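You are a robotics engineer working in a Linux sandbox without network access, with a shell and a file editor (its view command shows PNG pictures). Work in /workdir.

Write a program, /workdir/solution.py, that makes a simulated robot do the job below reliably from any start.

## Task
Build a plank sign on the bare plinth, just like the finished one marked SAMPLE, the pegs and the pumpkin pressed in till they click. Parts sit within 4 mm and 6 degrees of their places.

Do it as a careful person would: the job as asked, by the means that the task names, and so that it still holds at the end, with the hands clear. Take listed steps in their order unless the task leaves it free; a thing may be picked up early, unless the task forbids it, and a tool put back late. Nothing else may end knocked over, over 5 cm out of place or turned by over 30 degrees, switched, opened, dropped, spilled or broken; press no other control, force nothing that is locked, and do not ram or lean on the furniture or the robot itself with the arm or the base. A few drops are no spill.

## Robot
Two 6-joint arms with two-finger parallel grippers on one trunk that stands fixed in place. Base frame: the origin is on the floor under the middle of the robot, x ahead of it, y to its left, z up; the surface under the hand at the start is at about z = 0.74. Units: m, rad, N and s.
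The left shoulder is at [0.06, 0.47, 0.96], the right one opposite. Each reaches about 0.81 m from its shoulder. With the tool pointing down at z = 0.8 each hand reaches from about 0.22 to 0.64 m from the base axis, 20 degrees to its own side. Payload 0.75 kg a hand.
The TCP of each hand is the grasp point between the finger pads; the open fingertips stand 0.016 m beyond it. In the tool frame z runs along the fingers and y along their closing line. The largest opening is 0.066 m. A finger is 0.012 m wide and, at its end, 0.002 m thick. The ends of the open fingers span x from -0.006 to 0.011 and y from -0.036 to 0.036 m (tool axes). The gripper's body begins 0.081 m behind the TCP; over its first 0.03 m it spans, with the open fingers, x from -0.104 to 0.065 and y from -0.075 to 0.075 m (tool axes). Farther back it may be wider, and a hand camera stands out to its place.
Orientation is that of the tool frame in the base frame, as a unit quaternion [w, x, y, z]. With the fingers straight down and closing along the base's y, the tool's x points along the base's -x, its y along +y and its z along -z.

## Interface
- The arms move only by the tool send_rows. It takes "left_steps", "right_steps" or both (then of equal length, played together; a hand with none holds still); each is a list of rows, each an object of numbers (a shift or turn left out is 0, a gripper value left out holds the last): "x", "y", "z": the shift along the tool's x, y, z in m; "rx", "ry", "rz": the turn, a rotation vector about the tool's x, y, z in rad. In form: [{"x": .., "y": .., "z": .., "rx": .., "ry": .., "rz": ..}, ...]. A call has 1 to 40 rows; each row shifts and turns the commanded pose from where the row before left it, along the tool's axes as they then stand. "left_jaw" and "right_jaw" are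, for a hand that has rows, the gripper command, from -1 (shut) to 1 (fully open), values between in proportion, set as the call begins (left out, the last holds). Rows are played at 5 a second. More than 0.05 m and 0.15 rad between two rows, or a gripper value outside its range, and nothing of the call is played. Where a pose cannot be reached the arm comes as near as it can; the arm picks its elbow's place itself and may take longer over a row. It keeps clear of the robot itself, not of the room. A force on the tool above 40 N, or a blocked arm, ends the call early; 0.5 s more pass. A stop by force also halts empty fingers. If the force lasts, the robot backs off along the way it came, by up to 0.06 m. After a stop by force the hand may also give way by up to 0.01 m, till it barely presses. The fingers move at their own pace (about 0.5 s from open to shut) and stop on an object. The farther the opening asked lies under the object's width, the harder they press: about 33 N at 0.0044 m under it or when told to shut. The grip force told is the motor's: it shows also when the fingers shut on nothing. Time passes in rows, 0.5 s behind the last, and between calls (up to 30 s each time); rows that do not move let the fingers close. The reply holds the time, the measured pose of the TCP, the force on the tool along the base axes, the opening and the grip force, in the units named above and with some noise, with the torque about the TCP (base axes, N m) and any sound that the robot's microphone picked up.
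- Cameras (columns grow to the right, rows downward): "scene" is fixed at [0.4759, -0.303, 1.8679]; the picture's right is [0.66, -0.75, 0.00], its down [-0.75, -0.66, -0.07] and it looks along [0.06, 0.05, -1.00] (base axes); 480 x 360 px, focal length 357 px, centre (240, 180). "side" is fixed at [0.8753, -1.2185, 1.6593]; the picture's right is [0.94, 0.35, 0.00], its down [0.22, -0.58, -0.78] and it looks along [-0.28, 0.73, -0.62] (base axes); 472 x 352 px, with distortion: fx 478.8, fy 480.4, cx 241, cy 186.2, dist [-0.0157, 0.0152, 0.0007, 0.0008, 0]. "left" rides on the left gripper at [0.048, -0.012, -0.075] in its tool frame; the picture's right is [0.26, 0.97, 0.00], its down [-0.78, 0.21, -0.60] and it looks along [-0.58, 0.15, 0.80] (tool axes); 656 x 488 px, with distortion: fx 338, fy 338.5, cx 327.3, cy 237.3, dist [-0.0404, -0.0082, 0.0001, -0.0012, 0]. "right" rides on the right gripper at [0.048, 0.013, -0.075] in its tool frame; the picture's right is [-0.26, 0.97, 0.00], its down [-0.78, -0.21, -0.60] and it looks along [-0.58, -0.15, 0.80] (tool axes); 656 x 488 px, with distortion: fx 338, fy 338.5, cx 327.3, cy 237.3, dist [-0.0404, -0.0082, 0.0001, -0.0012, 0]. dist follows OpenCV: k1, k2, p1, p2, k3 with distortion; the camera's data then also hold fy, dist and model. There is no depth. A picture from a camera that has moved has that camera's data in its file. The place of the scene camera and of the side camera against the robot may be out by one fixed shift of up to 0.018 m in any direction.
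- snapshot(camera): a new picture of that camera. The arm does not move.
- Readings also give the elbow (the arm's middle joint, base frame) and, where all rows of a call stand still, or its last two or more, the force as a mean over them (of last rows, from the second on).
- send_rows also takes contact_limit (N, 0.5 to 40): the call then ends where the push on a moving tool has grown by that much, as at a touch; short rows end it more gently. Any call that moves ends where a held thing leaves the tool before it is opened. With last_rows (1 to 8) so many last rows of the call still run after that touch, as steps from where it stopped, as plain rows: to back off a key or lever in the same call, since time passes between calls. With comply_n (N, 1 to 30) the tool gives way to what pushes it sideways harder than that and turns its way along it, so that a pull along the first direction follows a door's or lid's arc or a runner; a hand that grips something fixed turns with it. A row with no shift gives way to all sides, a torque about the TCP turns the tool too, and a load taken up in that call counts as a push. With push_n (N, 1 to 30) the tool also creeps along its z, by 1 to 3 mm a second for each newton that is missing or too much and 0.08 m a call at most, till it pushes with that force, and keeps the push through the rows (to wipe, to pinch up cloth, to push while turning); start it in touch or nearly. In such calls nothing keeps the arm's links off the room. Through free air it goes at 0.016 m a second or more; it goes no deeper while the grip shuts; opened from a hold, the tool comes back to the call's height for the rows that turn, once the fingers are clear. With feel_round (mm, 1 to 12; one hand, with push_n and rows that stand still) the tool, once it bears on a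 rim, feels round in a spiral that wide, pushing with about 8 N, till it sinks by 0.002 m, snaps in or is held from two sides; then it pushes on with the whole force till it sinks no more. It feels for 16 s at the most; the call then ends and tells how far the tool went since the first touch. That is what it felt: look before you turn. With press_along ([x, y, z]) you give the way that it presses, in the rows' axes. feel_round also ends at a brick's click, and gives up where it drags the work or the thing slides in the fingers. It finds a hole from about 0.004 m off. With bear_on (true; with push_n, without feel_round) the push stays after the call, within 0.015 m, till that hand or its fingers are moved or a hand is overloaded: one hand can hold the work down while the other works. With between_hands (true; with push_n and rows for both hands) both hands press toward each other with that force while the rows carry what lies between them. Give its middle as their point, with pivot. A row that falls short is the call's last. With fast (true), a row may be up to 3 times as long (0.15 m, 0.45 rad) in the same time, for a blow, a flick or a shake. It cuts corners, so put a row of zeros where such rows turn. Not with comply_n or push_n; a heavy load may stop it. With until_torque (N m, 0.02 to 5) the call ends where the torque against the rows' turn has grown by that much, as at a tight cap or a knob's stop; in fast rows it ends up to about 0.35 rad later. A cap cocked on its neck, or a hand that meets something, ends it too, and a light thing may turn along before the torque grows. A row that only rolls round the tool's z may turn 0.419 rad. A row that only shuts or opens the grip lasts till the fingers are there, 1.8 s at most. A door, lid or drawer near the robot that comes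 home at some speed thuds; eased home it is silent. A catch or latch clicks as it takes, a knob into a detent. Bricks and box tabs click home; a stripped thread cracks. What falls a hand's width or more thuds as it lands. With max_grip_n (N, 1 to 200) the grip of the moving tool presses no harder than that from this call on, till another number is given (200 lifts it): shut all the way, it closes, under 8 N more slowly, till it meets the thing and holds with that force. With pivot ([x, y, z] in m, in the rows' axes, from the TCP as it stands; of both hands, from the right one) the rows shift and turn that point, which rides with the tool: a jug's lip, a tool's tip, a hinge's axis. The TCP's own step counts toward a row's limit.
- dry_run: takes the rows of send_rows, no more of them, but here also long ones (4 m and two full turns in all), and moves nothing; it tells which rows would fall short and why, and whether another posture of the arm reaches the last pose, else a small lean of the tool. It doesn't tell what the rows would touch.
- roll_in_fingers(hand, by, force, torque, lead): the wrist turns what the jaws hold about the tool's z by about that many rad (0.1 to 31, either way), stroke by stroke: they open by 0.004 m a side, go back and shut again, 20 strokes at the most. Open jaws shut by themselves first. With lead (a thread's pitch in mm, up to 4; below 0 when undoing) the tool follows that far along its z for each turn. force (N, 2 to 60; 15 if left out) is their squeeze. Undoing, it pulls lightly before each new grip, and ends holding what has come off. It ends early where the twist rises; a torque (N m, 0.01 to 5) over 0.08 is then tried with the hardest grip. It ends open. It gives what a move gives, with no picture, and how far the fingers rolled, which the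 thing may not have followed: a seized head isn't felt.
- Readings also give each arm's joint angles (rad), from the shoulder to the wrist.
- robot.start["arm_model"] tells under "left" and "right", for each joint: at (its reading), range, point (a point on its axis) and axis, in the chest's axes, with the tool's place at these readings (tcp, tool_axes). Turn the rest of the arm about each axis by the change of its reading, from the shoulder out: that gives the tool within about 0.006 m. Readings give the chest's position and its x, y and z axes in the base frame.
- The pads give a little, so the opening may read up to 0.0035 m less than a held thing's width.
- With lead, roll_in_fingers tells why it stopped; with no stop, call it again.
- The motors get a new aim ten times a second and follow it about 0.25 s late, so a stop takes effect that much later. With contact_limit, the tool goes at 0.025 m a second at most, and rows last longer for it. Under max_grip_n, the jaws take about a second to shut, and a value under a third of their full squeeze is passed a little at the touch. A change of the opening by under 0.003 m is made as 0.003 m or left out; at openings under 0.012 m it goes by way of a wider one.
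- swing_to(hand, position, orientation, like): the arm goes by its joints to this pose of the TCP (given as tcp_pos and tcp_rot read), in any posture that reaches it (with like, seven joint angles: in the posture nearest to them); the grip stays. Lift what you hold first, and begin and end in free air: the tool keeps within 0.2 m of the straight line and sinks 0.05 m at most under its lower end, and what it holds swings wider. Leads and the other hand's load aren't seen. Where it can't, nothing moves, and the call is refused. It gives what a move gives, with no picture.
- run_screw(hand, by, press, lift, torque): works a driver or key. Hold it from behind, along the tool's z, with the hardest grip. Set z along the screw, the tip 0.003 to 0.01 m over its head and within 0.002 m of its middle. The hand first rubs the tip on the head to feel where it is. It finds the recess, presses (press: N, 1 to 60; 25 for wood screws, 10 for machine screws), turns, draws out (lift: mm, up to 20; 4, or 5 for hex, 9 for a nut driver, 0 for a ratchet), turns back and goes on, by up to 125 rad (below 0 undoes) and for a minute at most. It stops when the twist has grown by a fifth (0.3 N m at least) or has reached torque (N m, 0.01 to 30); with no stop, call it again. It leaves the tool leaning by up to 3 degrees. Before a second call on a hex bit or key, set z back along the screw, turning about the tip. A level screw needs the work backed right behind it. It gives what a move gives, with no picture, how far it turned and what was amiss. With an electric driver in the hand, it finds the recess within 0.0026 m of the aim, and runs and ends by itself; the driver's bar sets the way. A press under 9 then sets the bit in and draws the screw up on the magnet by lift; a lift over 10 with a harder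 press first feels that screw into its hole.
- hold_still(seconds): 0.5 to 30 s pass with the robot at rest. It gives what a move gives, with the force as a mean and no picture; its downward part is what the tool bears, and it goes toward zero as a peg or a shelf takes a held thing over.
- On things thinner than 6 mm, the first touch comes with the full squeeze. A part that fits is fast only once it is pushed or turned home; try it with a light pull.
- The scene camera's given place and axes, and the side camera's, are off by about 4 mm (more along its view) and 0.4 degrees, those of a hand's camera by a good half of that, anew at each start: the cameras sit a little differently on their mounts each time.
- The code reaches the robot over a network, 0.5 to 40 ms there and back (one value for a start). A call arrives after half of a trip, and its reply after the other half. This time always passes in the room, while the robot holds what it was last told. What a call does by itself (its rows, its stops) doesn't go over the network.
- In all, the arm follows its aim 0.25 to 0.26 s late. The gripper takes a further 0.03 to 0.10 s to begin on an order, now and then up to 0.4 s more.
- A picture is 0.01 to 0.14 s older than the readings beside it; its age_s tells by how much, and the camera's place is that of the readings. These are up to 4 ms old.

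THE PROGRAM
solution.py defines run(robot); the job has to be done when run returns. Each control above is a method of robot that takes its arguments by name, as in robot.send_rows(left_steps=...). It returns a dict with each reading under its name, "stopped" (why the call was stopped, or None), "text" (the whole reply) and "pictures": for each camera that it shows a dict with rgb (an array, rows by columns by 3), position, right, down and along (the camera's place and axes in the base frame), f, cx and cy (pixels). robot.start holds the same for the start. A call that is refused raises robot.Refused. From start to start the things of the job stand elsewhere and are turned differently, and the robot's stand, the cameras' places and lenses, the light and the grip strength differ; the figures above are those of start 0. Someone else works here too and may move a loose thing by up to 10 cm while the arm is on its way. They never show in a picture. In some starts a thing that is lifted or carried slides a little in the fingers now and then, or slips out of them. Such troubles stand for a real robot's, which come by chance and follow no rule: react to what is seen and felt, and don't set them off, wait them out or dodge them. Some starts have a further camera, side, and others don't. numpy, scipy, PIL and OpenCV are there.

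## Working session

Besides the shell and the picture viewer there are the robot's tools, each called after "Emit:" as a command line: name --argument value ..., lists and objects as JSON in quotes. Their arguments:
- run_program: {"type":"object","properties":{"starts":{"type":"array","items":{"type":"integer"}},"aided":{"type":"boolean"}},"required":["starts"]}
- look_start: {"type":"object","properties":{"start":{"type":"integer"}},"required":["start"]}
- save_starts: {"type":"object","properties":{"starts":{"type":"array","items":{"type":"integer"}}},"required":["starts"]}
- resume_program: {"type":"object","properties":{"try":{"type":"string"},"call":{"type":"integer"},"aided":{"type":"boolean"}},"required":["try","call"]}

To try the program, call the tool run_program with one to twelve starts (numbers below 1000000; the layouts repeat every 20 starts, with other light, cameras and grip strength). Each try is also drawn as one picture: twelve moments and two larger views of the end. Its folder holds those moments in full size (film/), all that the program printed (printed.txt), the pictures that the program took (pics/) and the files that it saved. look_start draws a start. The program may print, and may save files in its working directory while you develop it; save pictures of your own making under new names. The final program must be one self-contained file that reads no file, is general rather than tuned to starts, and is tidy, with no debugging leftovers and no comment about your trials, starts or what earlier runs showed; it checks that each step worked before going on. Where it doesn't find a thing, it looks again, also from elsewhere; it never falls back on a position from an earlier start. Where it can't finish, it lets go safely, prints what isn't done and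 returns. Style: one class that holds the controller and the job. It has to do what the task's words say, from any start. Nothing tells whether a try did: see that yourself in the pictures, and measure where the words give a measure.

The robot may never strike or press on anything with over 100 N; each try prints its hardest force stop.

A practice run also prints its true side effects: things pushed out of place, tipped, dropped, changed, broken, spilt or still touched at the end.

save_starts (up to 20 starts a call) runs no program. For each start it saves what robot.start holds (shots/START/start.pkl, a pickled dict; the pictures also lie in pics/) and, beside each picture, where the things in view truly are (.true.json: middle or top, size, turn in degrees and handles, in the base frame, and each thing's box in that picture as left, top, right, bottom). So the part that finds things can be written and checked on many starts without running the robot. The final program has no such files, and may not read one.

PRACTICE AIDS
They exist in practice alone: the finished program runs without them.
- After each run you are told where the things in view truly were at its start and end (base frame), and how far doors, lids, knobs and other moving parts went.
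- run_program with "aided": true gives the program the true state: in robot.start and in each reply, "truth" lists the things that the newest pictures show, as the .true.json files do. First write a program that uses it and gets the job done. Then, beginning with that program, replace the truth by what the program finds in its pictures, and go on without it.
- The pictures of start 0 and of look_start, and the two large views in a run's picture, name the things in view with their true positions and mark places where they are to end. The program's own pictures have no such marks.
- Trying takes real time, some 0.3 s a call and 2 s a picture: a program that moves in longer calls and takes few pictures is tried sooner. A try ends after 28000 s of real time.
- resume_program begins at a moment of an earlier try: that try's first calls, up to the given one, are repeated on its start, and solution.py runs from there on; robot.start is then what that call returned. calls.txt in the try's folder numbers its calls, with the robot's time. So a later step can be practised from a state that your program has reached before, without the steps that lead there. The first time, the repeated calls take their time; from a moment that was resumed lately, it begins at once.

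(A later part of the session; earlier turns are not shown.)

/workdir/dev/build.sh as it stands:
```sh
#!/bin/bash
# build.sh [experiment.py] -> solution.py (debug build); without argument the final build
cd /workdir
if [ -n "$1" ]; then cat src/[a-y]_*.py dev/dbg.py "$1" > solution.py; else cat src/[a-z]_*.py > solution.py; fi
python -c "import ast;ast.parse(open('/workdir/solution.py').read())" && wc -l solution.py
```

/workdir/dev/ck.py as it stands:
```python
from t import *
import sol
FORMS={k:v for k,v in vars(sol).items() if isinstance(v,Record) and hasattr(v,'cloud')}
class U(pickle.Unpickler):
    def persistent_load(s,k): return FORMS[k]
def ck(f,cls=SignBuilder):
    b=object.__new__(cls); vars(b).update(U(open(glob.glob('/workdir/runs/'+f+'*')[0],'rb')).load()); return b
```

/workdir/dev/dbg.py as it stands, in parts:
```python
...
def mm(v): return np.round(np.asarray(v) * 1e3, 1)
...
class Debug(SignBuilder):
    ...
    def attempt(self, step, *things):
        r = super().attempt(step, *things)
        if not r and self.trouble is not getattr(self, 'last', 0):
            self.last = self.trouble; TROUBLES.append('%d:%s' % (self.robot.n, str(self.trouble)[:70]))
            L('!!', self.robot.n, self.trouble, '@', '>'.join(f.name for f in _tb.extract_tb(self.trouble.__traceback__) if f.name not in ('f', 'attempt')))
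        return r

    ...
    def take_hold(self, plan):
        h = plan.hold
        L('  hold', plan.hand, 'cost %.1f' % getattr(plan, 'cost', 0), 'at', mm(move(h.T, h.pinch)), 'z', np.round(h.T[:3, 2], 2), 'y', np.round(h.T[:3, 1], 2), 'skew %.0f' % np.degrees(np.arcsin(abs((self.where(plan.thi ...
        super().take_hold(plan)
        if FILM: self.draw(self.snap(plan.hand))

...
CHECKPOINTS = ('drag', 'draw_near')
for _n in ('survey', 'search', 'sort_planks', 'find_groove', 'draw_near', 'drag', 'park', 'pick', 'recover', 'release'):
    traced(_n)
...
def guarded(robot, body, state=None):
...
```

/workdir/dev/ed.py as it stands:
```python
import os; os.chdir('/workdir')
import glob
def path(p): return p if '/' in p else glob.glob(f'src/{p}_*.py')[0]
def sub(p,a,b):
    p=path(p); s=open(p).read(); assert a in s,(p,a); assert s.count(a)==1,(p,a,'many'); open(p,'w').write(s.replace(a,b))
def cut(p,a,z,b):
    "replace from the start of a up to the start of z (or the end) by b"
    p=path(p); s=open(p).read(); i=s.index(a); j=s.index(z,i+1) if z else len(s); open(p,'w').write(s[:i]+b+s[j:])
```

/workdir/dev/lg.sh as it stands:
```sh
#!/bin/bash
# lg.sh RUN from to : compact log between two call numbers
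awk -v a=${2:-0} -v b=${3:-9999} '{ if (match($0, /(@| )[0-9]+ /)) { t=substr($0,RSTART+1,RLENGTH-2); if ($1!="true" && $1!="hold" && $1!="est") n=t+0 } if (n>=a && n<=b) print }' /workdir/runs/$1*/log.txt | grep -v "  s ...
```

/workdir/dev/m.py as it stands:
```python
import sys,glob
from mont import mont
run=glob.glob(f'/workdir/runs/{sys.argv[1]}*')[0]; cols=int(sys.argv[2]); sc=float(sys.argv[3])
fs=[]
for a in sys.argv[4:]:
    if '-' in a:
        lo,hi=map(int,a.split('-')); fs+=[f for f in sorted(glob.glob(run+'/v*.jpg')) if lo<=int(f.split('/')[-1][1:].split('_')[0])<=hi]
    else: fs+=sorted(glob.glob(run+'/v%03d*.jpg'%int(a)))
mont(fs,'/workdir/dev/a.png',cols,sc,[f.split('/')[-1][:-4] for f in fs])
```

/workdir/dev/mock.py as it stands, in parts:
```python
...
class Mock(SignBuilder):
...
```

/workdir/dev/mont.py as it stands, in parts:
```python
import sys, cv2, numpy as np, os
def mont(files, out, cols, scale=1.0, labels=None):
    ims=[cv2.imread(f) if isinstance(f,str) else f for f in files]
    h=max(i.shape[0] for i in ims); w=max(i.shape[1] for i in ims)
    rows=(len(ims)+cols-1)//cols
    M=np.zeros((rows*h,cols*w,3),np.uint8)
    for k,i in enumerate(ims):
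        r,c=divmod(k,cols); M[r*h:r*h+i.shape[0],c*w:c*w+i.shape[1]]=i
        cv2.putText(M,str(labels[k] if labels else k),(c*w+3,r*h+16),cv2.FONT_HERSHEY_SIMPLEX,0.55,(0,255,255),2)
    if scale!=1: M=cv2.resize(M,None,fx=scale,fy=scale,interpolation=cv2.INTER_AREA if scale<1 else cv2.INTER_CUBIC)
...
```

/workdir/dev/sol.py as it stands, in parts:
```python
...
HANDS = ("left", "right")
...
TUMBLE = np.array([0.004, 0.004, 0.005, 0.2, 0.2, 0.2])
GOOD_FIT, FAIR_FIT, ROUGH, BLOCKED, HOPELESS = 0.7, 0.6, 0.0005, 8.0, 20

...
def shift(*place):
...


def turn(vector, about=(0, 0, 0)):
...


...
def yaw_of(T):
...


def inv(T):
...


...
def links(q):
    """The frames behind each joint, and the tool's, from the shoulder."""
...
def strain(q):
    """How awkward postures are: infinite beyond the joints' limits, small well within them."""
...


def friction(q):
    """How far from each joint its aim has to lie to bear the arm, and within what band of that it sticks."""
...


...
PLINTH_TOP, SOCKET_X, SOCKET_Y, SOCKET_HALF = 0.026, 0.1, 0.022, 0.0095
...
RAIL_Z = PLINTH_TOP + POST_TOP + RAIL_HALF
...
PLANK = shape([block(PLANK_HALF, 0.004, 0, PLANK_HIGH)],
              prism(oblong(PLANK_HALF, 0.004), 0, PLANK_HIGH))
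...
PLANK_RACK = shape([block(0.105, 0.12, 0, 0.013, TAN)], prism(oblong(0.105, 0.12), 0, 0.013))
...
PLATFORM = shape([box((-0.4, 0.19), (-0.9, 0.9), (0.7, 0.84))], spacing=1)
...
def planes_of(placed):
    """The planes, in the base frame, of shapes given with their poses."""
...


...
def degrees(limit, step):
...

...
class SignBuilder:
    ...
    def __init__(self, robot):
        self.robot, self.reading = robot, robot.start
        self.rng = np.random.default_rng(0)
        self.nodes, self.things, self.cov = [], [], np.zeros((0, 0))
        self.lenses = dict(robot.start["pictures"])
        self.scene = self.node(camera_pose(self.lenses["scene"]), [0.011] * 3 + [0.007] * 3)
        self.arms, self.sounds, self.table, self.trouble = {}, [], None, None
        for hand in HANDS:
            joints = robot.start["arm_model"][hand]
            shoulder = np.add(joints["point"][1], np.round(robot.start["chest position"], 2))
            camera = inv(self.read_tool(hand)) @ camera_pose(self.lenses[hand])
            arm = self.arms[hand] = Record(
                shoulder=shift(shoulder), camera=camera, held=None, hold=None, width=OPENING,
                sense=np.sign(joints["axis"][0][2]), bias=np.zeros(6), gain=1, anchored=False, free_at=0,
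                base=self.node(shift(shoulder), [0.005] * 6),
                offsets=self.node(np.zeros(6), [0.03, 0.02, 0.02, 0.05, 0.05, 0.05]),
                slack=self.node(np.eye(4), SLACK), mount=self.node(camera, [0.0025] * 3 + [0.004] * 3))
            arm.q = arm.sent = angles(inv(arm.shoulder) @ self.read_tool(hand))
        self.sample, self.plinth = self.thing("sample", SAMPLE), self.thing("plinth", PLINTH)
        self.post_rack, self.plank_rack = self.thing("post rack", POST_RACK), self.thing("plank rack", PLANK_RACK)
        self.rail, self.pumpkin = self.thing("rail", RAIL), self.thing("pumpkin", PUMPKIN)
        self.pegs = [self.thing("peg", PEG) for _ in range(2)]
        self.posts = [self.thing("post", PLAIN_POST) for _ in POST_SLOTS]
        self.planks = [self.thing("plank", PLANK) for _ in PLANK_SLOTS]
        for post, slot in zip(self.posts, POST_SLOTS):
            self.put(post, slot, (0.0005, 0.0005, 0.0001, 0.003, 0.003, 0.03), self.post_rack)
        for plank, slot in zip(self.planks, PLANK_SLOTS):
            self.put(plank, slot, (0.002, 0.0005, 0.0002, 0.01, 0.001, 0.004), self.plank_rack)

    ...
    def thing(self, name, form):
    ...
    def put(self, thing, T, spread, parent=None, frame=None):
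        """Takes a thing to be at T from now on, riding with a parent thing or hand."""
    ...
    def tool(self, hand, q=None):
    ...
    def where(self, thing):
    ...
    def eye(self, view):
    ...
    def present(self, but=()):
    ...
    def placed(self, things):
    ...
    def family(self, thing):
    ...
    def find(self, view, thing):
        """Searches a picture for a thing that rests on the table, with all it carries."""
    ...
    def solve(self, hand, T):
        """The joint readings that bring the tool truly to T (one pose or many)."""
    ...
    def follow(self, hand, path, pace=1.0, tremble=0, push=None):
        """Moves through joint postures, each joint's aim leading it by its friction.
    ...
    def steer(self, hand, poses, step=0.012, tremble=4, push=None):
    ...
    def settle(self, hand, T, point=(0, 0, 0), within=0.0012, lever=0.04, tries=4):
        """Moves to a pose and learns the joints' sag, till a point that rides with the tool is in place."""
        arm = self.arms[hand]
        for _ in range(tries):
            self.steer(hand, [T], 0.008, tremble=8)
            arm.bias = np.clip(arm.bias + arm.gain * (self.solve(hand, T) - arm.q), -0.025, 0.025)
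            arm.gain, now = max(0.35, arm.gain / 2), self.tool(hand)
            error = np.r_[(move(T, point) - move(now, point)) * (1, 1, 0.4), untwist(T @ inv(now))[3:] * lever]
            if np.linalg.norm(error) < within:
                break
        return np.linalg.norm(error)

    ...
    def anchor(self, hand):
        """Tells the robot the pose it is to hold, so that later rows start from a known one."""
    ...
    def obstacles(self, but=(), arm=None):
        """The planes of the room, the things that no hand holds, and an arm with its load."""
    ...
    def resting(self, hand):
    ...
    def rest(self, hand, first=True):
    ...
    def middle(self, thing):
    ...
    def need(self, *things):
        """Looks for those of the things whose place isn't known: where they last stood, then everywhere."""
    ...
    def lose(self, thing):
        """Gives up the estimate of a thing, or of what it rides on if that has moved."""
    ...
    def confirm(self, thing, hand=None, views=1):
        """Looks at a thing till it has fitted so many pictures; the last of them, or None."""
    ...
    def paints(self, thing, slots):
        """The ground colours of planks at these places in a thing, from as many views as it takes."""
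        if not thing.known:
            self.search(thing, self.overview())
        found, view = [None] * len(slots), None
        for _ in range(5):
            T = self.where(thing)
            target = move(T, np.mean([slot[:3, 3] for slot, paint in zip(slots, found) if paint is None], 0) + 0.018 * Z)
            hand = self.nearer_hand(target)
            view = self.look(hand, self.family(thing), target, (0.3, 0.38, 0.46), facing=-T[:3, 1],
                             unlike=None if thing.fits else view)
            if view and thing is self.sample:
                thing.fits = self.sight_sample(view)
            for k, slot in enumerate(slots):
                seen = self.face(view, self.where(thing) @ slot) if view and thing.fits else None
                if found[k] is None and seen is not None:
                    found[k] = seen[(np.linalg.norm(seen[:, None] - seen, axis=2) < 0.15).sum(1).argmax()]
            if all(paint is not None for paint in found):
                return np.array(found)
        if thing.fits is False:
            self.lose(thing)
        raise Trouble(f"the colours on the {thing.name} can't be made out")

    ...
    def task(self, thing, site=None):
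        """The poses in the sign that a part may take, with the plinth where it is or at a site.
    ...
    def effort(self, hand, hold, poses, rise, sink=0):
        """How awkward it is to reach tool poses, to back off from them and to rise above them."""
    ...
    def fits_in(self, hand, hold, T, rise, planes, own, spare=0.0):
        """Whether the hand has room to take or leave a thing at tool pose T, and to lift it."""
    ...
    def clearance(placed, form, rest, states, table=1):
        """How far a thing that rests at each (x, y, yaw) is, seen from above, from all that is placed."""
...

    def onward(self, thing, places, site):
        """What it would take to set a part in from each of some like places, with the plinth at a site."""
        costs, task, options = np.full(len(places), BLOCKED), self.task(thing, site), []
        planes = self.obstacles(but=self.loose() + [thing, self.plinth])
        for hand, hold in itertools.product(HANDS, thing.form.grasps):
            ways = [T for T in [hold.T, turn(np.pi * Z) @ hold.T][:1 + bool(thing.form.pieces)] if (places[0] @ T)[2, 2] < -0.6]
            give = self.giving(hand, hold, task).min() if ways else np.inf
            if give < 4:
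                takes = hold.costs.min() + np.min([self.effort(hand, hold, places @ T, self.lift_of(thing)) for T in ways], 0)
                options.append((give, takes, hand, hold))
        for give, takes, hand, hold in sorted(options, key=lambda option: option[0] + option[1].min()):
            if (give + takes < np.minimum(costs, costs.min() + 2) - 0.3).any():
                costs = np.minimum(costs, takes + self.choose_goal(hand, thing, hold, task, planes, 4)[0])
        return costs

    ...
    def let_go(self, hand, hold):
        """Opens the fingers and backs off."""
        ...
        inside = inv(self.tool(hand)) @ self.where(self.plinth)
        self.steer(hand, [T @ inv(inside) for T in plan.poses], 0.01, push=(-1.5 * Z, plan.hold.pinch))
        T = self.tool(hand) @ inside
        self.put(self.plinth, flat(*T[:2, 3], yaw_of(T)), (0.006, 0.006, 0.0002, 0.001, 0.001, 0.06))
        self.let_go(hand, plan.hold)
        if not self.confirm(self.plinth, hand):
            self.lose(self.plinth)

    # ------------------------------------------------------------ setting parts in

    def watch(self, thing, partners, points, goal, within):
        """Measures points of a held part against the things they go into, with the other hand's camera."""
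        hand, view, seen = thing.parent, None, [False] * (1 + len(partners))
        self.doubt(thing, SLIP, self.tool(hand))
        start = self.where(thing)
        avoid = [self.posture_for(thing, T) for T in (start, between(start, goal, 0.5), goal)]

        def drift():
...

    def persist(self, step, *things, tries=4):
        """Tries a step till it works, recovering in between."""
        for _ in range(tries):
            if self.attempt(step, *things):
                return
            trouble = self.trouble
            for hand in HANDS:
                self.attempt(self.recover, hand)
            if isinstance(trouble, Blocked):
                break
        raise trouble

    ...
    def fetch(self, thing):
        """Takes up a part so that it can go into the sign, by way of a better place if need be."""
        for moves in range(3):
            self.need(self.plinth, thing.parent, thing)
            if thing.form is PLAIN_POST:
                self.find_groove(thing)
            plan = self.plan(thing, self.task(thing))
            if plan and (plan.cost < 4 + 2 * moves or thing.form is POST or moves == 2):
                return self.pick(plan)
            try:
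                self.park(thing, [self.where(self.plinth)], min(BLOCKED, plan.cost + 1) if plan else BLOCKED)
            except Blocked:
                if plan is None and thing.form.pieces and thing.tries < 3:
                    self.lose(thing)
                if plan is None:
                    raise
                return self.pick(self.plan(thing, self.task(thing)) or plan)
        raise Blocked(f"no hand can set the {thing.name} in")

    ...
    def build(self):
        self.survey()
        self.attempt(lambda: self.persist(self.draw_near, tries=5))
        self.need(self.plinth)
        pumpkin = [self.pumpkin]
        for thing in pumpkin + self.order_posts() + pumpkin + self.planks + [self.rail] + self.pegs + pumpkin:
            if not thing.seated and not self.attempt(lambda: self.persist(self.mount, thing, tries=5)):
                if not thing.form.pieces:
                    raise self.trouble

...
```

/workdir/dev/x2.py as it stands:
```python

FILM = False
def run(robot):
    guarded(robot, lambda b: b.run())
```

```bash
cd /workdir; export OMP_NUM_THREADS=1; sleep 150; cat dev/o1.txt dev/o2.txt | cut -c1-900 | grep -v "^[0-6] \|^1[0-6] "; pgrep -f mock.py; python dev/t.py; timeout 300 python dev/mock.py 3 4; dev/build.sh dev/x2.py
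```

```text
7 ok cpu 120 sim 554 snaps 50 | PARK | DRAG 9 ->0.35 0.03 0 | PARK !! the pumpkin is not where it should be !!SEARCH pumpkin | PARK !! the pumpkin is not where it should be !!SEARCH pumpkin | PARK !! the pumpkin can't be moved to a better place
8 ok cpu 84 sim 572 snaps 50 | PARK | DRAG 16 ->0.36 0.02 0   plih r c0.0 t40 SKEW8
9 ok cpu 75 sim 603 snaps 52 | PARK | DRAG 24 ->0.36 -0.03 -14   plih r c0.0 t10 SKEW-4   plak l c1.6 t20 SKEW4
17 ok cpu 122 sim 622 snaps 51 | PARK | DRAG 18 ->0.35 -0.01 -1   plak l c2.5 t10 SKEW20   plak l c1.5 t10 SKEW4 | PARK
18 FAIL the plank can't be moved to a better place @attempt><lambda>>persist>attempt>mount>fetch>park cpu 58 sim 245 snaps 19 | DRAG 19 ->0.30 0.01 103 plih r c0.0 t0 | | PARK !! the pumpkin is not where it should be | !!SEARCH pumpkin | PARK !! the pumpkin is not where it should be | !!SEARCH pumpkin | PARK !! the pumpkin can't be moved to a better place | post r c0.8 t30 | post r c0.6 t45 | | PARK pumn r c3.4 t114 ->0.45,-0.03 pumn l c1.4 t50 | plak l c1.4 t0 SKEW8 | | PARK !! the plank can't be moved to a better place
19 ok cpu 67 sim 569 snaps 50 | PARK | DRAG 15 ->0.36 0.07 -180
4 ok cpu 74 sim 596 snaps 51 | PARK | DRAG 15 ->0.36 -0.02 -16 | PARK | PARK
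2430 solution.py
```

```bash
cd /workdir; export OMP_NUM_THREADS=1; cat > dev/k8.py <<'E'
from mock import *
for lay in range(20):
    b=Mock(lay,3); out=[]
    t=b.planks[1]; T=b.where(t); planes=b.obstacles(but=[t]); own=planes_of([(t.form,T)])
    opts=[]
    for h in HANDS:
        for hold in PLANK.grasps:
            c=hold.costs+b.effort(h,hold,T@hold.ways,.04)
            opts+=[(c[k],h,hold,k) for k in range(len(c)) if np.isfinite(c[k])]
    opts.sort(key=lambda o:o[0]); ok=next((o for o in opts[:300] if b.fits_in(o[1],o[2],T@o[2].ways[o[3]],.04,planes,own)),None)
    print(lay,T[:2,3],'yaw %.0f'%np.degrees(yaw_of(T)),'dist %.3f'%np.linalg.norm(T[:2,3]-[.06,.47]),len(opts),'best %.1f'%(opts[0][0] if opts else 99), ok and ('%.1f'%ok[0],ok[1],(ok[3]-8)*4,ok[2].T[:3,2]))
E
python dev/k8.py
```

```text
0 [0.538 0.073] yaw -116 dist 0.621 487 best 1.6 ('1.6', 'left', 12, array([ 0.,  0., -1.]))
1 [0.579 0.265] yaw -88 dist 0.558 716 best 0.4 ('0.4', 'left', 0, array([ 0.,  0., -1.]))
2 [0.607 0.398] yaw -77 dist 0.552 748 best 0.4 ('0.4', 'left', 0, array([ 0.,  0., -1.]))
3 [0.607 0.133] yaw -85 dist 0.642 315 best 1.9 ('1.9', 'left', 4, array([ 0.5  ,  0.   , -0.866]))
4 [0.628 0.26 ] yaw -76 dist 0.605 497 best 1.1 ('1.1', 'left', 0, array([ 0.342,  0.   , -0.94 ]))
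5 [0.601 0.22 ] yaw -89 dist 0.596 561 best 1.1 ('1.1', 'left', 4, array([ 0.174,  0.   , -0.985]))
6 [0.606 0.22 ] yaw -86 dist 0.600 539 best 1.1 ('1.1', 'left', 4, array([ 0.174,  0.   , -0.985]))
7 [0.557 0.333] yaw -77 dist 0.516 877 best 0.2 ('0.2', 'left', 0, array([ 0.,  0., -1.]))
8 [0.58  0.266] yaw -96 dist 0.559 718 best 0.4 ('0.4', 'left', 0, array([ 0.,  0., -1.]))
9 [0.64  0.257] yaw -76 dist 0.618 438 best 1.4 ('1.4', 'left', 4, array([ 0.342,  0.   , -0.94 ]))
10 [0.559 0.085] yaw -95 dist 0.630 390 best 1.7 ('1.7', 'left', 8, array([ 0.342,  0.   , -0.94 ]))
11 [0.666 0.165] yaw -98 dist 0.679 177 best 3.1 ('3.2', 'left', 24, array([ 0.174,  0.   , -0.985]))
12 [0.548 0.081] yaw -92 dist 0.624 413 best 1.5 ('1.5', 'left', 0, array([ 0.5  ,  0.   , -0.866]))
13 [0.614 0.322] yaw -97 dist 0.574 669 best 0.7 ('0.7', 'left', 4, array([ 0.,  0., -1.]))
14 [0.596 0.226] yaw -97 dist 0.589 609 best 1.0 ('1.0', 'left', 8, array([ 0.,  0., -1.]))
15 [0.55  0.121] yaw -77 dist 0.602 474 best 0.9 ('0.9', 'left', 0, array([ 0.342,  0.   , -0.94 ]))
16 [0.727 0.346] yaw -100 dist 0.679 190 best 2.9 ('3.4', 'left', 24, array([ 0.,  0., -1.]))
17 [0.669 0.246] yaw -89 dist 0.649 322 best 2.3 ('2.3', 'left', 20, array([ 0.174,  0.   , -0.985]))
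18 [0.656 0.097] yaw -113 dist 0.703 63 best 4.0 None
19 [0.513 0.312] yaw -82 dist 0.480 1007 best 0.1 ('0.1', 'left', 0, array([ 0.,  0., -1.]))
```

```bash
cd /workdir/dev; cat > e_.py <<'E'
from ed import *
sub('j','thing.form.pieces and thing.tries < 3:','thing.form.pieces and thing.tries < 2:')
sub('h','''    def onward(self''','''    def plan_rack(self):
        """A short pull on the plank rack, by one of its planks, if that brings a far plank within reach; or None."""
        rack, *racked = self.family(self.plank_rack)
        T = self.where(rack)
        steps = np.array([0 * X] + [far * turn(way * Z)[:3, 0] for way in degrees(180, 15) for far in (0.025, RACK_PULL)])
        starts = np.array([[shift(step) @ self.where(plank) for plank in racked] for step in steps])[:, :, None]
        costs = np.min([(hold.costs + self.effort(hand, hold, starts @ hold.ways, 0.04)).min(2)
                        for hand, hold in itertools.product(HANDS, PLANK.grasps)], 0).max(1)
        others = self.placed(self.present(but=[rack] + racked)) + [(PLATFORM, np.eye(4))]
        room = self.clearance(others, PLANK_RACK, np.eye(4), (*T[:2, 3], yaw_of(T)) + steps)
        best = np.where(room > min(0.01, room[0] - 0.002), costs, np.inf).argmin()
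        if costs[0] < FAR_PLANK or costs[best] > costs[0] - 0.4:
            return None
        plank = max(racked, key=lambda plank: self.middle(plank) @ steps[best])
        return self.plan(plank, Record(goals=shift(steps[best]) @ self.where(plank)[None], rise=0, sink=0, extra=0.0))

    def onward(self''')
sub('a','GOOD_FIT, FAIR_FIT,','RACK_PULL, FAR_PLANK = 0.038, 3.6\nGOOD_FIT, FAIR_FIT,')
sub('i','''    # ------------------------------------------------------------ setting parts in
''','''    def draw_rack(self):
        """Pulls the plank rack a little closer, once, if a plank in it is hard to reach."""
        self.need(self.plank_rack)
        plan = not self.rack_drawn and self.plan_rack()
        if plan:
            step = shift((plan.poses[0] - self.where(plan.thing))[:3, 3])
            self.take_hold(plan)
            self.rack_drawn = True
            self.steer(plan.hand, [step @ self.tool(plan.hand)], 0.004)
            self.put(self.plank_rack, step @ self.where(self.plank_rack), (0.006, 0.006, 0.0002, 0.001, 0.001, 0.05))
            self.let_go(plan.hand, plan.hold)
            if not self.confirm(self.plank_rack, plan.hand):
                self.lose(self.plank_rack)

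    # ------------------------------------------------------------ setting parts in
''')
sub('d','self.arms, self.sounds, self.table, self.trouble = {}, [], None, None','self.arms, self.sounds, self.table, self.trouble, self.rack_drawn = {}, [], None, None, False')
sub('j','''        self.attempt(lambda: self.persist(self.draw_near, tries=5))
''','''        self.attempt(self.persist, self.draw_rack)
        self.attempt(self.persist, self.draw_near)
        self.attempt(self.persist, self.draw_rack)
''')
sub('j','def persist(self, step, *things, tries=4):','def persist(self, step, *things):')
sub('j','''        for _ in range(tries):
            if self.attempt(step''','''        for _ in range(5):
            if self.attempt(step''')
sub('j','self.attempt(lambda: self.persist(self.mount, thing, tries=5))','self.attempt(self.persist, self.mount, thing)')
sub('dev/dbg.py',"'draw_near', 'drag', 'park',","'draw_near', 'draw_rack', 'drag', 'park',")
E
python e_.py; cd ..; export OMP_NUM_THREADS=1; python dev/t.py; (V=1 timeout 500 python dev/mock.py 3 18 > dev/o1.txt 2>&1 &); V=1 timeout 500 python dev/mock.py 4 18; sleep 20; cat dev/o1.txt
```

```text
18 ok cpu 115 sim 613 snaps 52   plak l c0.2 t0 | DRAG 21 ->0.28 0.03 95 plih r c0.0 t0 | | PARK !! the pumpkin is not where it should be | !!SEARCH pumpkin | PARK !! the pumpkin can't be moved to a better place | post r c0.9 t30 | post r c0.7 t15 | | PARK pumn r c5.7 t103 ->0.45,-0.06 pumn l c2.6 t60 cl10 | plak l c0.6 t0 | plak l c2.7 t0 SKEW24 | plak l c0.2 t0 | plak l c1.5 t0 SKEW12 | plak l c0.3 t0 | rail r c0.6 t30 | | PARK pegg r c5.0 t55 ->0.45,-0.33 pegg r c1.3 t50 | pegg r c1.5 t70
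18 ok cpu 108 sim 612 snaps 52   plak l c0.2 t0 | DRAG 21 ->0.28 0.03 95 plih r c0.0 t0 | | PARK !! the pumpkin is not where it should be | !!SEARCH pumpkin | PARK !! the pumpkin can't be moved to a better place | post r c0.9 t30 | post r c0.7 t15 | | PARK pumn r c3.8 t113 ->0.45,-0.06 pumn l c1.9 t40 | plak l c0.6 t0 | plak l c2.7 t0 SKEW24 | plak l c0.2 t0 | plak l c1.5 t0 SKEW12 | plak l c0.3 t0 | rail r c0.6 t30 | | PARK pegg r c3.3 t130 ->0.42,-0.36 pegg r c1.3 t50 | pegg r c1.3 t50
```

```bash
cd /workdir; dev/build.sh dev/x2.py
```

```text
2463 solution.py
```

Emit:
run_program --starts '[58,45]' --aided true

```text
start 58: the program ran to its end; ended at 789 s after 294 calls; force stops 1, the hardest at 40 N; side effects: none; picture: runs/040_start58/film.png
truly, at the start (base frame, m): bare sign plinth middle [0.402, -0.121, 0.753], turned -17.0 degrees; grooved post middle [0.563, -0.457, 0.856], turned -159.0 degrees; grooved post middle [0.594, -0.542, 0.856], turned -69.0 degrees; green plank middle [0.56, 0.138, 0.764], turned -113.0 degrees; orange plank middle [0.655, 0.097, 0.764], turned -113.0 degrees; white plank middle [0.464, 0.179, 0.764], turned -113.0 degrees; red plank middle [0.608, 0.117, 0.764], turned -113.0 degrees; yellow plank middle [0.512, 0.158, 0.764], turned -113.0 degrees; sign cap rail middle [0.329, -0.398, 0.748], turned 77.0 degrees; cream pumpkin peg middle [0.668, -0.219, 0.754], turned -110.0 degrees; cream pumpkin peg middle [0.466, -0.253, 0.754], turned 25.0 degrees; orange wooden pumpkin middle [0.679, -0.57, 0.762], turned 16.0 degrees; plank rack middle [0.56, 0.138, 0.746], turned -113.0 degrees; post and peg rack middle [0.532, -0.517, 0.758], turned -69.0 degrees
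truly, at the end (base frame, m): bare sign plinth middle [0.289, 0.041, 0.753], turned 93.0 degrees; grooved post middle [0.262, 0.14, 0.846], turned -87.0 degrees; grooved post middle [0.274, -0.06, 0.846], turned 94.0 degrees; green plank middle [0.267, 0.04, 0.784], turned 93.0 degrees; orange plank middle [0.268, 0.039, 0.82], turned 94.0 degrees; white plank middle [0.428, 0.198, 0.758], turned -114.0 degrees; red plank middle [0.594, 0.125, 0.764], turned -113.0 degrees; yellow plank middle [0.497, 0.165, 0.764], turned -113.0 degrees; sign cap rail middle [0.329, -0.398, 0.748], turned 77.0 degrees; cream pumpkin peg middle [0.668, -0.219, 0.754], turned -110.0 degrees; cream pumpkin peg middle [0.464, -0.248, 0.754], turned 97.0 degrees; orange wooden pumpkin middle [0.31, 0.128, 0.777], turned 29.0 degrees; post and peg rack middle [0.532, -0.517, 0.758], turned -69.0 degrees
Not set in: plank, plank, plank, rail, peg, peg (the grasp missed the plank).
['67:the pumpkin is not where it should be', "74:the pumpkin can't be moved to a better place", '143:the pumpkin has shifted', '169:the left arm was stopped: stopped in row 5 (left hand): the force on t', "176:the pumpkin can't be set in the way it is held", '259:the plank has shifted', '262:the plank has shifted', '271:the grasp missed the plank', '281:the grasp missed the plank', '291:the grasp missed the plank']
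calls 294 sim 789 real 895 cpu 111

start 45: the program ran to its end; ended at 983 s after 349 calls; force stops 0; side effects: none; picture: runs/040_start45/film.png
truly, at the start (base frame, m): bare sign plinth middle [0.414, 0.009, 0.753], turned 178.0 degrees; grooved post middle [0.519, -0.326, 0.856], turned 169.0 degrees; grooved post middle [0.502, -0.414, 0.856], turned -101.0 degrees; green plank middle [0.497, 0.218, 0.764], turned -89.0 degrees; orange plank middle [0.601, 0.22, 0.764], turned -89.0 degrees; white plank middle [0.393, 0.215, 0.764], turned -89.0 degrees; red plank middle [0.549, 0.219, 0.764], turned -89.0 degrees; yellow plank middle [0.445, 0.217, 0.764], turned -89.0 degrees; sign cap rail middle [0.625, -0.156, 0.748], turned -88.0 degrees; cream pumpkin peg middle [0.402, -0.139, 0.754], turned 124.0 degrees; cream pumpkin peg middle [0.392, -0.279, 0.775], turned -63.0 degrees; orange wooden pumpkin middle [0.559, -0.111, 0.762], turned -80.0 degrees; plank rack middle [0.497, 0.218, 0.746], turned -89.0 degrees; post and peg rack middle [0.461, -0.361, 0.758], turned -101.0 degrees
truly, at the end (base frame, m): bare sign plinth middle [0.293, 0.056, 0.753], turned 101.0 degrees; grooved post middle [0.29, -0.047, 0.846], turned 101.0 degrees; grooved post middle [0.252, 0.152, 0.846], turned -79.0 degrees; green plank middle [0.271, 0.051, 0.784], turned 100.0 degrees; orange plank middle [0.271, 0.052, 0.892], turned 101.0 degrees; white plank middle [0.272, 0.051, 0.856], turned 100.0 degrees; red plank middle [0.271, 0.052, 0.82], turned 101.0 degrees; yellow plank middle [0.299, 0.071, 0.843], turned 120.0 degrees; sign cap rail middle [0.531, -0.586, 0.748], turned -150.0 degrees; cream pumpkin peg middle [0.398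, -0.141, 0.754], turned -164.0 degrees; cream pumpkin peg middle [0.392, -0.279, 0.775], turned -63.0 degrees; orange wooden pumpkin middle [0.303, 0.144, 0.777], turned -70.0 degrees
Not set in: rail, peg, peg (the plinth is nowhere to be seen).
['284:the plinth is not where it should be', '295:the plinth is nowhere to be seen', '317:the plinth is nowhere to be seen', '332:the plinth is nowhere to be seen', '347:the plinth is nowhere to be seen']
calls 349 sim 983 real 1195 cpu 140
```

```bash
cd /workdir; dev/lg.sh 040_start45 255 300 | cut -c1-200; python dev/m.py 040_start45 3 0.62 9-22
```

```text
 guide 256 f 0 miss [0.4 -0.4 -0.1] rot [0 0.1 -0.1] w 6.9
 guide 257 f 0 miss [-1.7 -1.5 3.7] rot [-0 0.4 -0.1] w 6.9
> release plank plinth @257 t=721
 est plank True [-0.2 0.1 -0.1] mm [-0 0.1 0.1] deg
 true yellow plank [-1 22 188] 0 0
> mount rail @260 t=725
> pick @260 t=725
 hold right cost 3.2 at [-30 0 0] z [0.71 0 -0.71] y [0 1 0] skew 0
 settle 267 tries 2 left 1.6
 settle 270 tries 3 left 4.0
 shut 271 w 31.2 grip 29.100
 see 276 left d 0.2mm 0.1deg ok: 3 bad: ['plinth', 'post', 'post', 'plank', 'plank']
 see 278 left d 0.8mm 0.0deg ok: 5 bad: ['post', 'post']
 see 280 left d 0.3mm 0.1deg ok: 4 bad: ['plinth', 'post', 'post', 'plank', 'plank']
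 see 282 left d 0.6mm 0.1deg ok: 6 bad: ['plinth', 'post', 'plank', 'plank', 'plank', 'plank']
 see 284 left d 0.2mm 0.0deg ok: 3 bad: ['plinth', 'post', 'plank', 'plank', 'plank', 'plank', 'plank']
 watch 284 in hand [0.3 -0.1 0.3] mm [-0.3 -1.7 -0.2] deg scatter [1.1, 1.0]
!! 284 the plinth is not where it should be @ mount>mount>seat_rail>watch>watch>lose
> recover left @284 t=799
> recover right @284 t=799
> mount rail @284 t=799
> at_home plinth @284 t=799
< at_home False cpu 0.0
> search plinth @287 t=814
> find plinth @287 t=814
< find (False, array([0.294, 0.044, 0.74 ]), 100) cpu 1.8
 see 289 left d 0.3mm 0.0deg ok: 3 bad: ['peg']
> find plinth @289 t=822
< find (False, array([0.294, 0.044, 0.74 ]), 100) cpu 1.0
> find plinth @291 t=825
< find (False, array([0.294, 0.044, 0.74 ]), 100) cpu 0.9
> find plinth @293 t=832
< find (False, array([0.294, 0.044, 0.74 ]), 100) cpu 1.5
> find plinth @295 t=838
< find (False, array([0.294, 0.044, 0.74 ]), 100) cpu 0.7
! search Trouble('the plinth is nowhere to be seen')
!! 295 the plinth is nowhere to be seen @ mount>mount>need>search
> recover left @295 t=838
> recover right @295 t=838
> mount rail @295 t=838
 settle 298 tries 2 left 15.5
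 guide 299 f 1 miss [8 8.7 -4.9] rot [0.8 0.1 0.9] w 31.0
> release rail @299 t=853
```

View /workdir/dev/a.png

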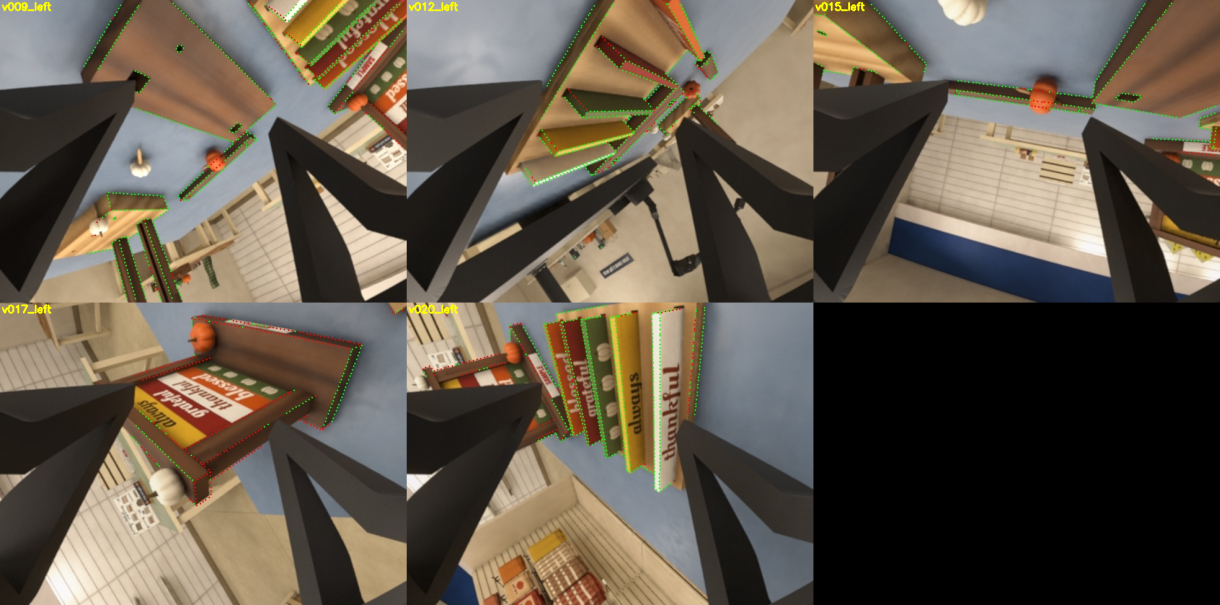

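```bash
cd /workdir; python dev/m.py 040_start45 3 0.62 258-284
```

```text
(no output)
```

View /workdir/dev/a.png

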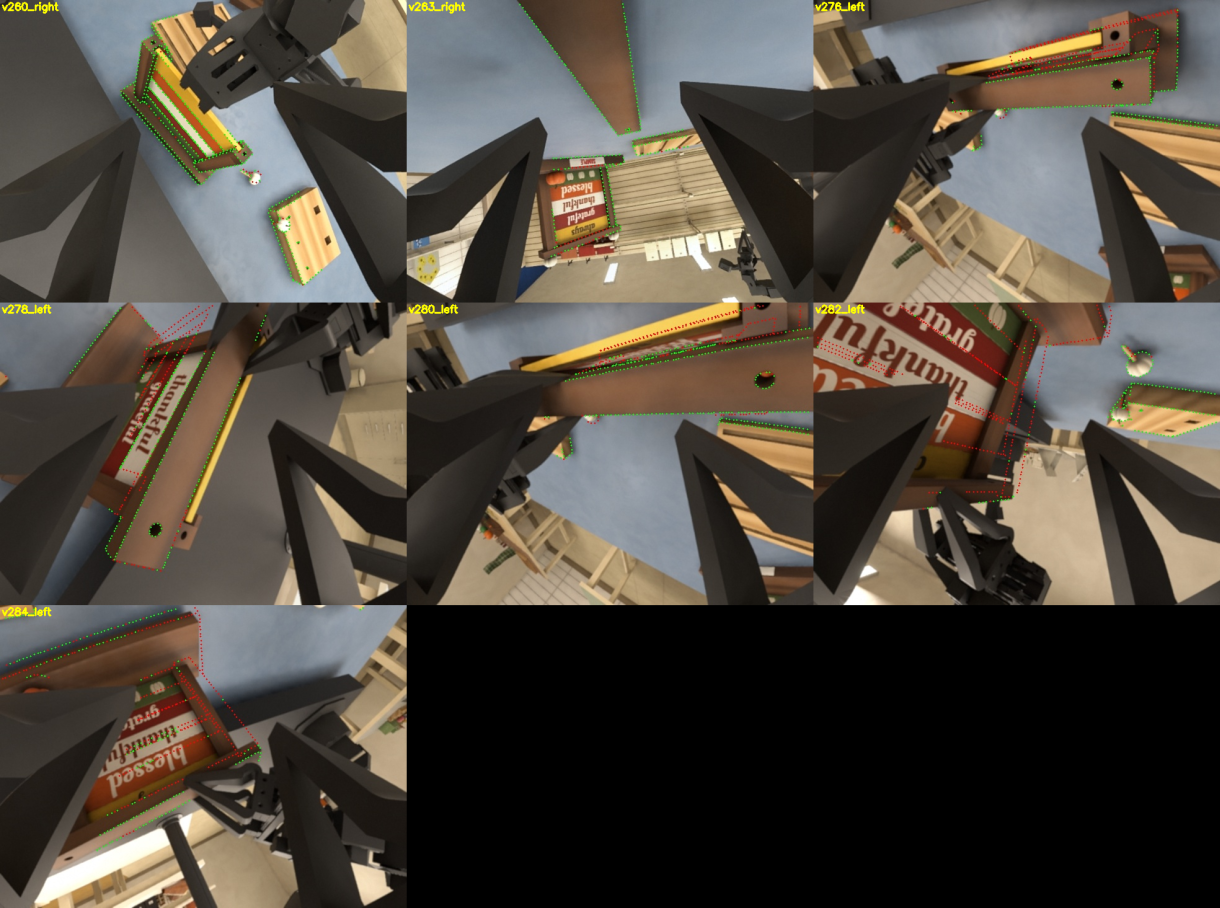

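```bash
cd /workdir; sed -n '268,280p' runs/040_start45/calls.txt | cut -c1-260; ls runs/040_start45 | grep -v "^v\|^ck"; ls runs/040_start45/ck*; cat > dev/k9.py <<'E'
from ck import *
b=ck('040_start45/ck_284_mount_rail'); P=b.where(b.plinth)
a=b.arms['right']; print(a.q,a.sent-a.q-friction(a.q)[0],a.bias,strain(a.q))
b0=ck('040_start45/ck_260_mount_rail'); P=b0.where(b0.plinth)
W=inv(P)@b.where(b.rail); print(W[:3,3]-(0,SOCKET_Y,RAIL_Z),W[:3,:3]); print(b.reading['right_force'],b.reading['right_elbow'],b.reading['right_tcp_pos'],b.reading['right_joint angles'])
print(b.arms['right'].shoulder@links(a.sent)[6])
E
cd dev; python k9.py
```

```text
268 749.1 s send_rows
269 750.4 s send_rows
270 751.1 s send_rows
271 752.3 s send_rows
272 754.4 s send_rows
273 760.2 s send_rows
274 766.1 s send_rows
275 768.2 s send_rows
276 768.3 s snapshot
277 776.6 s send_rows
278 776.6 s snapshot
279 786.8 s send_rows
280 786.9 s snapshot
calls.txt
film
film.png
log.txt
pics
printed.txt
solution.py
runs/040_start45/ck_047_drag.pkl
runs/040_start45/ck_047_draw_near.pkl
runs/040_start45/ck_063_mount_pumpkin.pkl
runs/040_start45/ck_106_mount_post.pkl
runs/040_start45/ck_128_mount_post.pkl
runs/040_start45/ck_154_mount_plank.pkl
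runs/040_start45/ck_176_mount_plank.pkl
runs/040_start45/ck_198_mount_plank.pkl
runs/040_start45/ck_219_mount_plank.pkl
runs/040_start45/ck_238_mount_plank.pkl
runs/040_start45/ck_260_mount_rail.pkl
runs/040_start45/ck_284_mount_rail.pkl
runs/040_start45/ck_295_mount_rail.pkl
runs/040_start45/ck_317_mount_rail.pkl
runs/040_start45/ck_332_mount_rail.pkl
runs/040_start45/ck_349_end.pkl
[ 0.976  0.315  1.708  0.853  0.725 -1.322] [-0.008 -0.021 -0.033 -0.046  0.011  0.022] [0. 0. 0. 0. 0. 0.] 0.06202902432855394
[ 0.002  0.01  -0.007] [[ 1.     0.006 -0.025]
 [-0.007  0.999 -0.039]
 [ 0.025  0.039  0.999]]
[2.1, 2.0, -0.9] [0.1439, -0.3459, 1.227] [0.2667, 0.0134, 0.9517] [0.976, 0.316, 0.0, 1.709, 0.855, 0.724, -1.325]
[[ 0.165 -0.981 -0.102  0.277]
 [-0.683 -0.188  0.706  0.015]
 [-0.712 -0.046 -0.701  0.985]
 [ 0.     0.     0.     1.   ]]
```

```bash
cd /workdir; cat > dev/x6.py <<'E'

def body(b):
    h='right'; a=b.arms[h]
    for k in HANDS: b.follow(k,[b.resting(k)])
    b.rest(h)
    def show(tag):
        t=b.reading['text']; print(tag, np.round(a.q,2), np.round(mm(a.sent-a.q-friction(a.q)[0])).astype(int), '|', t[:t.find('time_s')][:330].replace('\n',' '), '|', t[-200:].replace('\n',' ') if tag=='x' else '')
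    base=np.array([.5,.6,.9,0,1.2,0])
    b.follow(h,[base]); show('x')
    for name,k,vals in (('elbow',2,(.45,.35,.28,.22)),('pitch',4,(2.0,2.1,2.2,2.3)),('spin',5,(2.95,3.1,3.2)),('low',4,(.2,.1,.03))):
        for v in vals:
            q=base.copy(); q[k]=v; b.follow(h,[q]); show('%s %.2f'%(name,v))
        b.follow(h,[base]); show('back'); b.anchor(h); show('anch')
def run(robot): guarded(robot, body)
E
dev/build.sh dev/x6.py; cd dev; cat > k9.py <<'E'
from ck import *
b=ck('040_start45/ck_260_mount_rail'); p=b.plan(b.rail,b.task(b.rail)); T=b.where(b.rail)@p.way
print(p.hand,p.cost,b.solve(p.hand,[T@p.hold.back,T,shift(0,0,.04)@T]+[G@p.hold.T for G in p.poses]))
E
python k9.py
```

```text
2473 solution.py
right 3.18220845253422 [[ 0.195  1.137  0.777  0.803  1.21  -1.709]
 [ 0.243  1.228  0.691  0.809  1.174 -1.681]
 [ 0.243  1.143  0.724  0.794  1.208 -1.64 ]
 [ 0.975  0.312  1.67   0.798  0.726 -1.295]
 [ 0.975  0.298  1.65   0.77   0.75  -1.258]]
```

Emit:
run_program --starts '[45]' --aided true

```text
start 45: the program ran to its end; ended at 56 s after 26 calls; force stops 0; side effects: none; picture: runs/041_start45/film.png
truly, at the start (base frame, m): bare sign plinth middle [0.414, 0.009, 0.753], turned 178.0 degrees; grooved post middle [0.519, -0.326, 0.856], turned 169.0 degrees; grooved post middle [0.502, -0.414, 0.856], turned -101.0 degrees; green plank middle [0.497, 0.218, 0.764], turned -89.0 degrees; orange plank middle [0.601, 0.22, 0.764], turned -89.0 degrees; white plank middle [0.393, 0.215, 0.764], turned -89.0 degrees; red plank middle [0.549, 0.219, 0.764], turned -89.0 degrees; yellow plank middle [0.445, 0.217, 0.764], turned -89.0 degrees; sign cap rail middle [0.625, -0.156, 0.748], turned -88.0 degrees; cream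 pumpkin peg middle [0.402, -0.139, 0.754], turned 124.0 degrees; cream pumpkin peg middle [0.392, -0.279, 0.775], turned -63.0 degrees; orange wooden pumpkin middle [0.559, -0.111, 0.762], turned -80.0 degrees; plank rack middle [0.497, 0.218, 0.746], turned -89.0 degrees; post and peg rack middle [0.461, -0.361, 0.758], turned -101.0 degrees
truly, at the end (base frame, m): bare sign plinth middle [0.414, 0.009, 0.753], turned 178.0 degrees; grooved post middle [0.519, -0.326, 0.856], turned 169.0 degrees; grooved post middle [0.502, -0.414, 0.856], turned -101.0 degrees; green plank middle [0.497, 0.218, 0.764], turned -89.0 degrees; orange plank middle [0.601, 0.22, 0.764], turned -89.0 degrees; white plank middle [0.393, 0.215, 0.764], turned -89.0 degrees; red plank middle [0.549, 0.219, 0.764], turned -89.0 degrees; yellow plank middle [0.445, 0.217, 0.764], turned -89.0 degrees; sign cap rail middle [0.625, -0.156, 0.748], turned -88.0 degrees; cream pumpkin peg middle [0.402, -0.139, 0.754], turned 124.0 degrees; cream pumpkin peg middle [0.392, -0.279, 0.775], turned -63.0 degrees; orange wooden pumpkin middle [0.559, -0.111, 0.762], turned -80.0 degrees; post and peg rack middle [0.461, -0.361, 0.758], turned -101.0 degrees
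x [ 0.5   0.59  0.9   0.    1.21 -0.  ] [ 4  6  4 -3 -8  4] |  | ght_elbow: [0.2518, -0.3661, 1.175] right joints allow a turn about the tool's z of: [2.967, -2.967] chest position: [0.0, -0.0, 0.9598] chest axes: [[1.0, 0.0, 0.0], [0.0, 1.0, 0.0], [0.0, 0.0, 1.0]]
elbow 0.45 [ 0.5   0.59  0.49  0.    1.19 -0.  ] [  0  10 -37   0  12   0] |  | 
elbow 0.35 [ 0.5   0.58  0.35  0.    1.21 -0.  ] [  0  18  -3  -3 -11   3] |  | 
elbow 0.28 [ 0.5   0.64  0.2   0.    1.25 -0.  ] [  0 -36  83  -4 -50   4] |  | 
elbow 0.22 [ 0.5   0.56  0.28 -0.    1.17  0.  ] [ -2  44 -59   4  28  -1] |  | 
back [0.5  0.61 0.91 0.   1.2  0.  ] [ 1 -6 -6  0 -1 -3] |  | 
anch [0.5  0.61 0.91 0.   1.2  0.  ] [ 1 -5 -7  0 -1 -3] |  | 
pitch 2.00 [ 0.5   0.6   0.89 -0.    2.    0.  ] [ 1  0  6  1  0 -2] |  | 
pitch 2.10 [ 0.5   0.6   0.9  -0.    2.09 -0.  ] [ 1  0 -4  0  5  1] |  | 
pitch 2.20 [ 0.5   0.6   0.91  0.    2.19 -0.  ] [ 1  0 -6  0 12  1] |  | 
pitch 2.30 [0.5  0.6  0.91 0.   2.19 0.  ] [  1   1 -14  -1 111  -1] |  | 
back [ 0.5   0.6   0.93  0.    1.09 -0.  ] [  1   2 -27  -2 110   2] |  | 
anch [ 0.5   0.6   0.91  0.    1.2  -0.  ] [  1   4 -10  -1   4   2] |  | 
spin 2.95 [ 0.5   0.6   0.9  -0.    1.2   2.94] [ 0  3 -1  2  1  7] |  | 
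spin 3.10 [0.5  0.6  0.9  0.01 1.2  3.06] [ 3  2  0 -9 -3 45] |  | 
spin 3.20 [0.49 0.6  0.9  0.02 1.2  3.06] [  8   2   0 -20   2 137] |  | 
back [ 0.49  0.6   0.91  0.02  1.2  -0.13] [ 14   4 -10 -23  -2 134] |  | 
anch [ 0.5   0.6   0.91  0.    1.2  -0.01] [ 3  2 -5 -4  2  5] |  | 
low 0.20 [ 0.5   0.6   0.9  -0.    0.21 -0.  ] [  1   3   4   4 -12   0] |  | 
low 0.10 [ 0.5   0.6   0.9   0.04  0.11 -0.04] [  1   3  -2 -37 -11  39] |  | 
low 0.03 [ 0.5   0.6   0.9   0.04  0.03 -0.04] [  3   3  -4 -41  -4  40] |  | 
back [ 0.5   0.6   0.9  -0.    1.21 -0.  ] [ 2  1  3  2 -9  2] |  | 
anch [ 0.5   0.6   0.9  -0.    1.21  0.  ] [ 1  2  0  3 -6  0] |  | 
[]
calls 26 sim 56 real 51 cpu 2
```

```bash
cd /workdir; cat > dev/x6.py <<'E'

def body(b):
    h='right'; a=b.arms[h]
    print(np.round(b.robot.start['arm_model'][h]['range'],3).tolist())
    for k in HANDS: b.follow(k,[b.resting(k)])
    b.rest(h)
    def show(tag):
        t=b.reading['text']; extra=[l for l in t.split('\n') if not re.match(r'(left|right|chest|time)[a-z_ ]*:',l) and 'allow a turn' not in l]
        print(tag, np.round(a.q,3), np.round(mm(a.sent-a.q-friction(a.q)[0])).astype(int), str(extra)[:330], [k for k in b.reading if k not in b.robot.start])
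    base=np.array([.1,.9,.6,0,.6,0])
    b.follow(h,[base]); show('x')
    for name,k,vals in (('sh',1,(1.22,1.3,1.4)),('roll',3,(2.9,3.2)),('spin',5,(-3.2,))):
        for v in vals:
            q=base.copy(); q[k]=v
            if k==1: q[2]=.5; q[4]=.3; q[0]=.45
            if k==3: q[1]=.5
            b.follow(h,[q]); show('%s %.2f'%(name,v))
        b.follow(h,[base]); show('back'); b.anchor(h)
def run(robot): guarded(robot, body)
E
dev/build.sh dev/x6.py
```

```text
2478 solution.py
```

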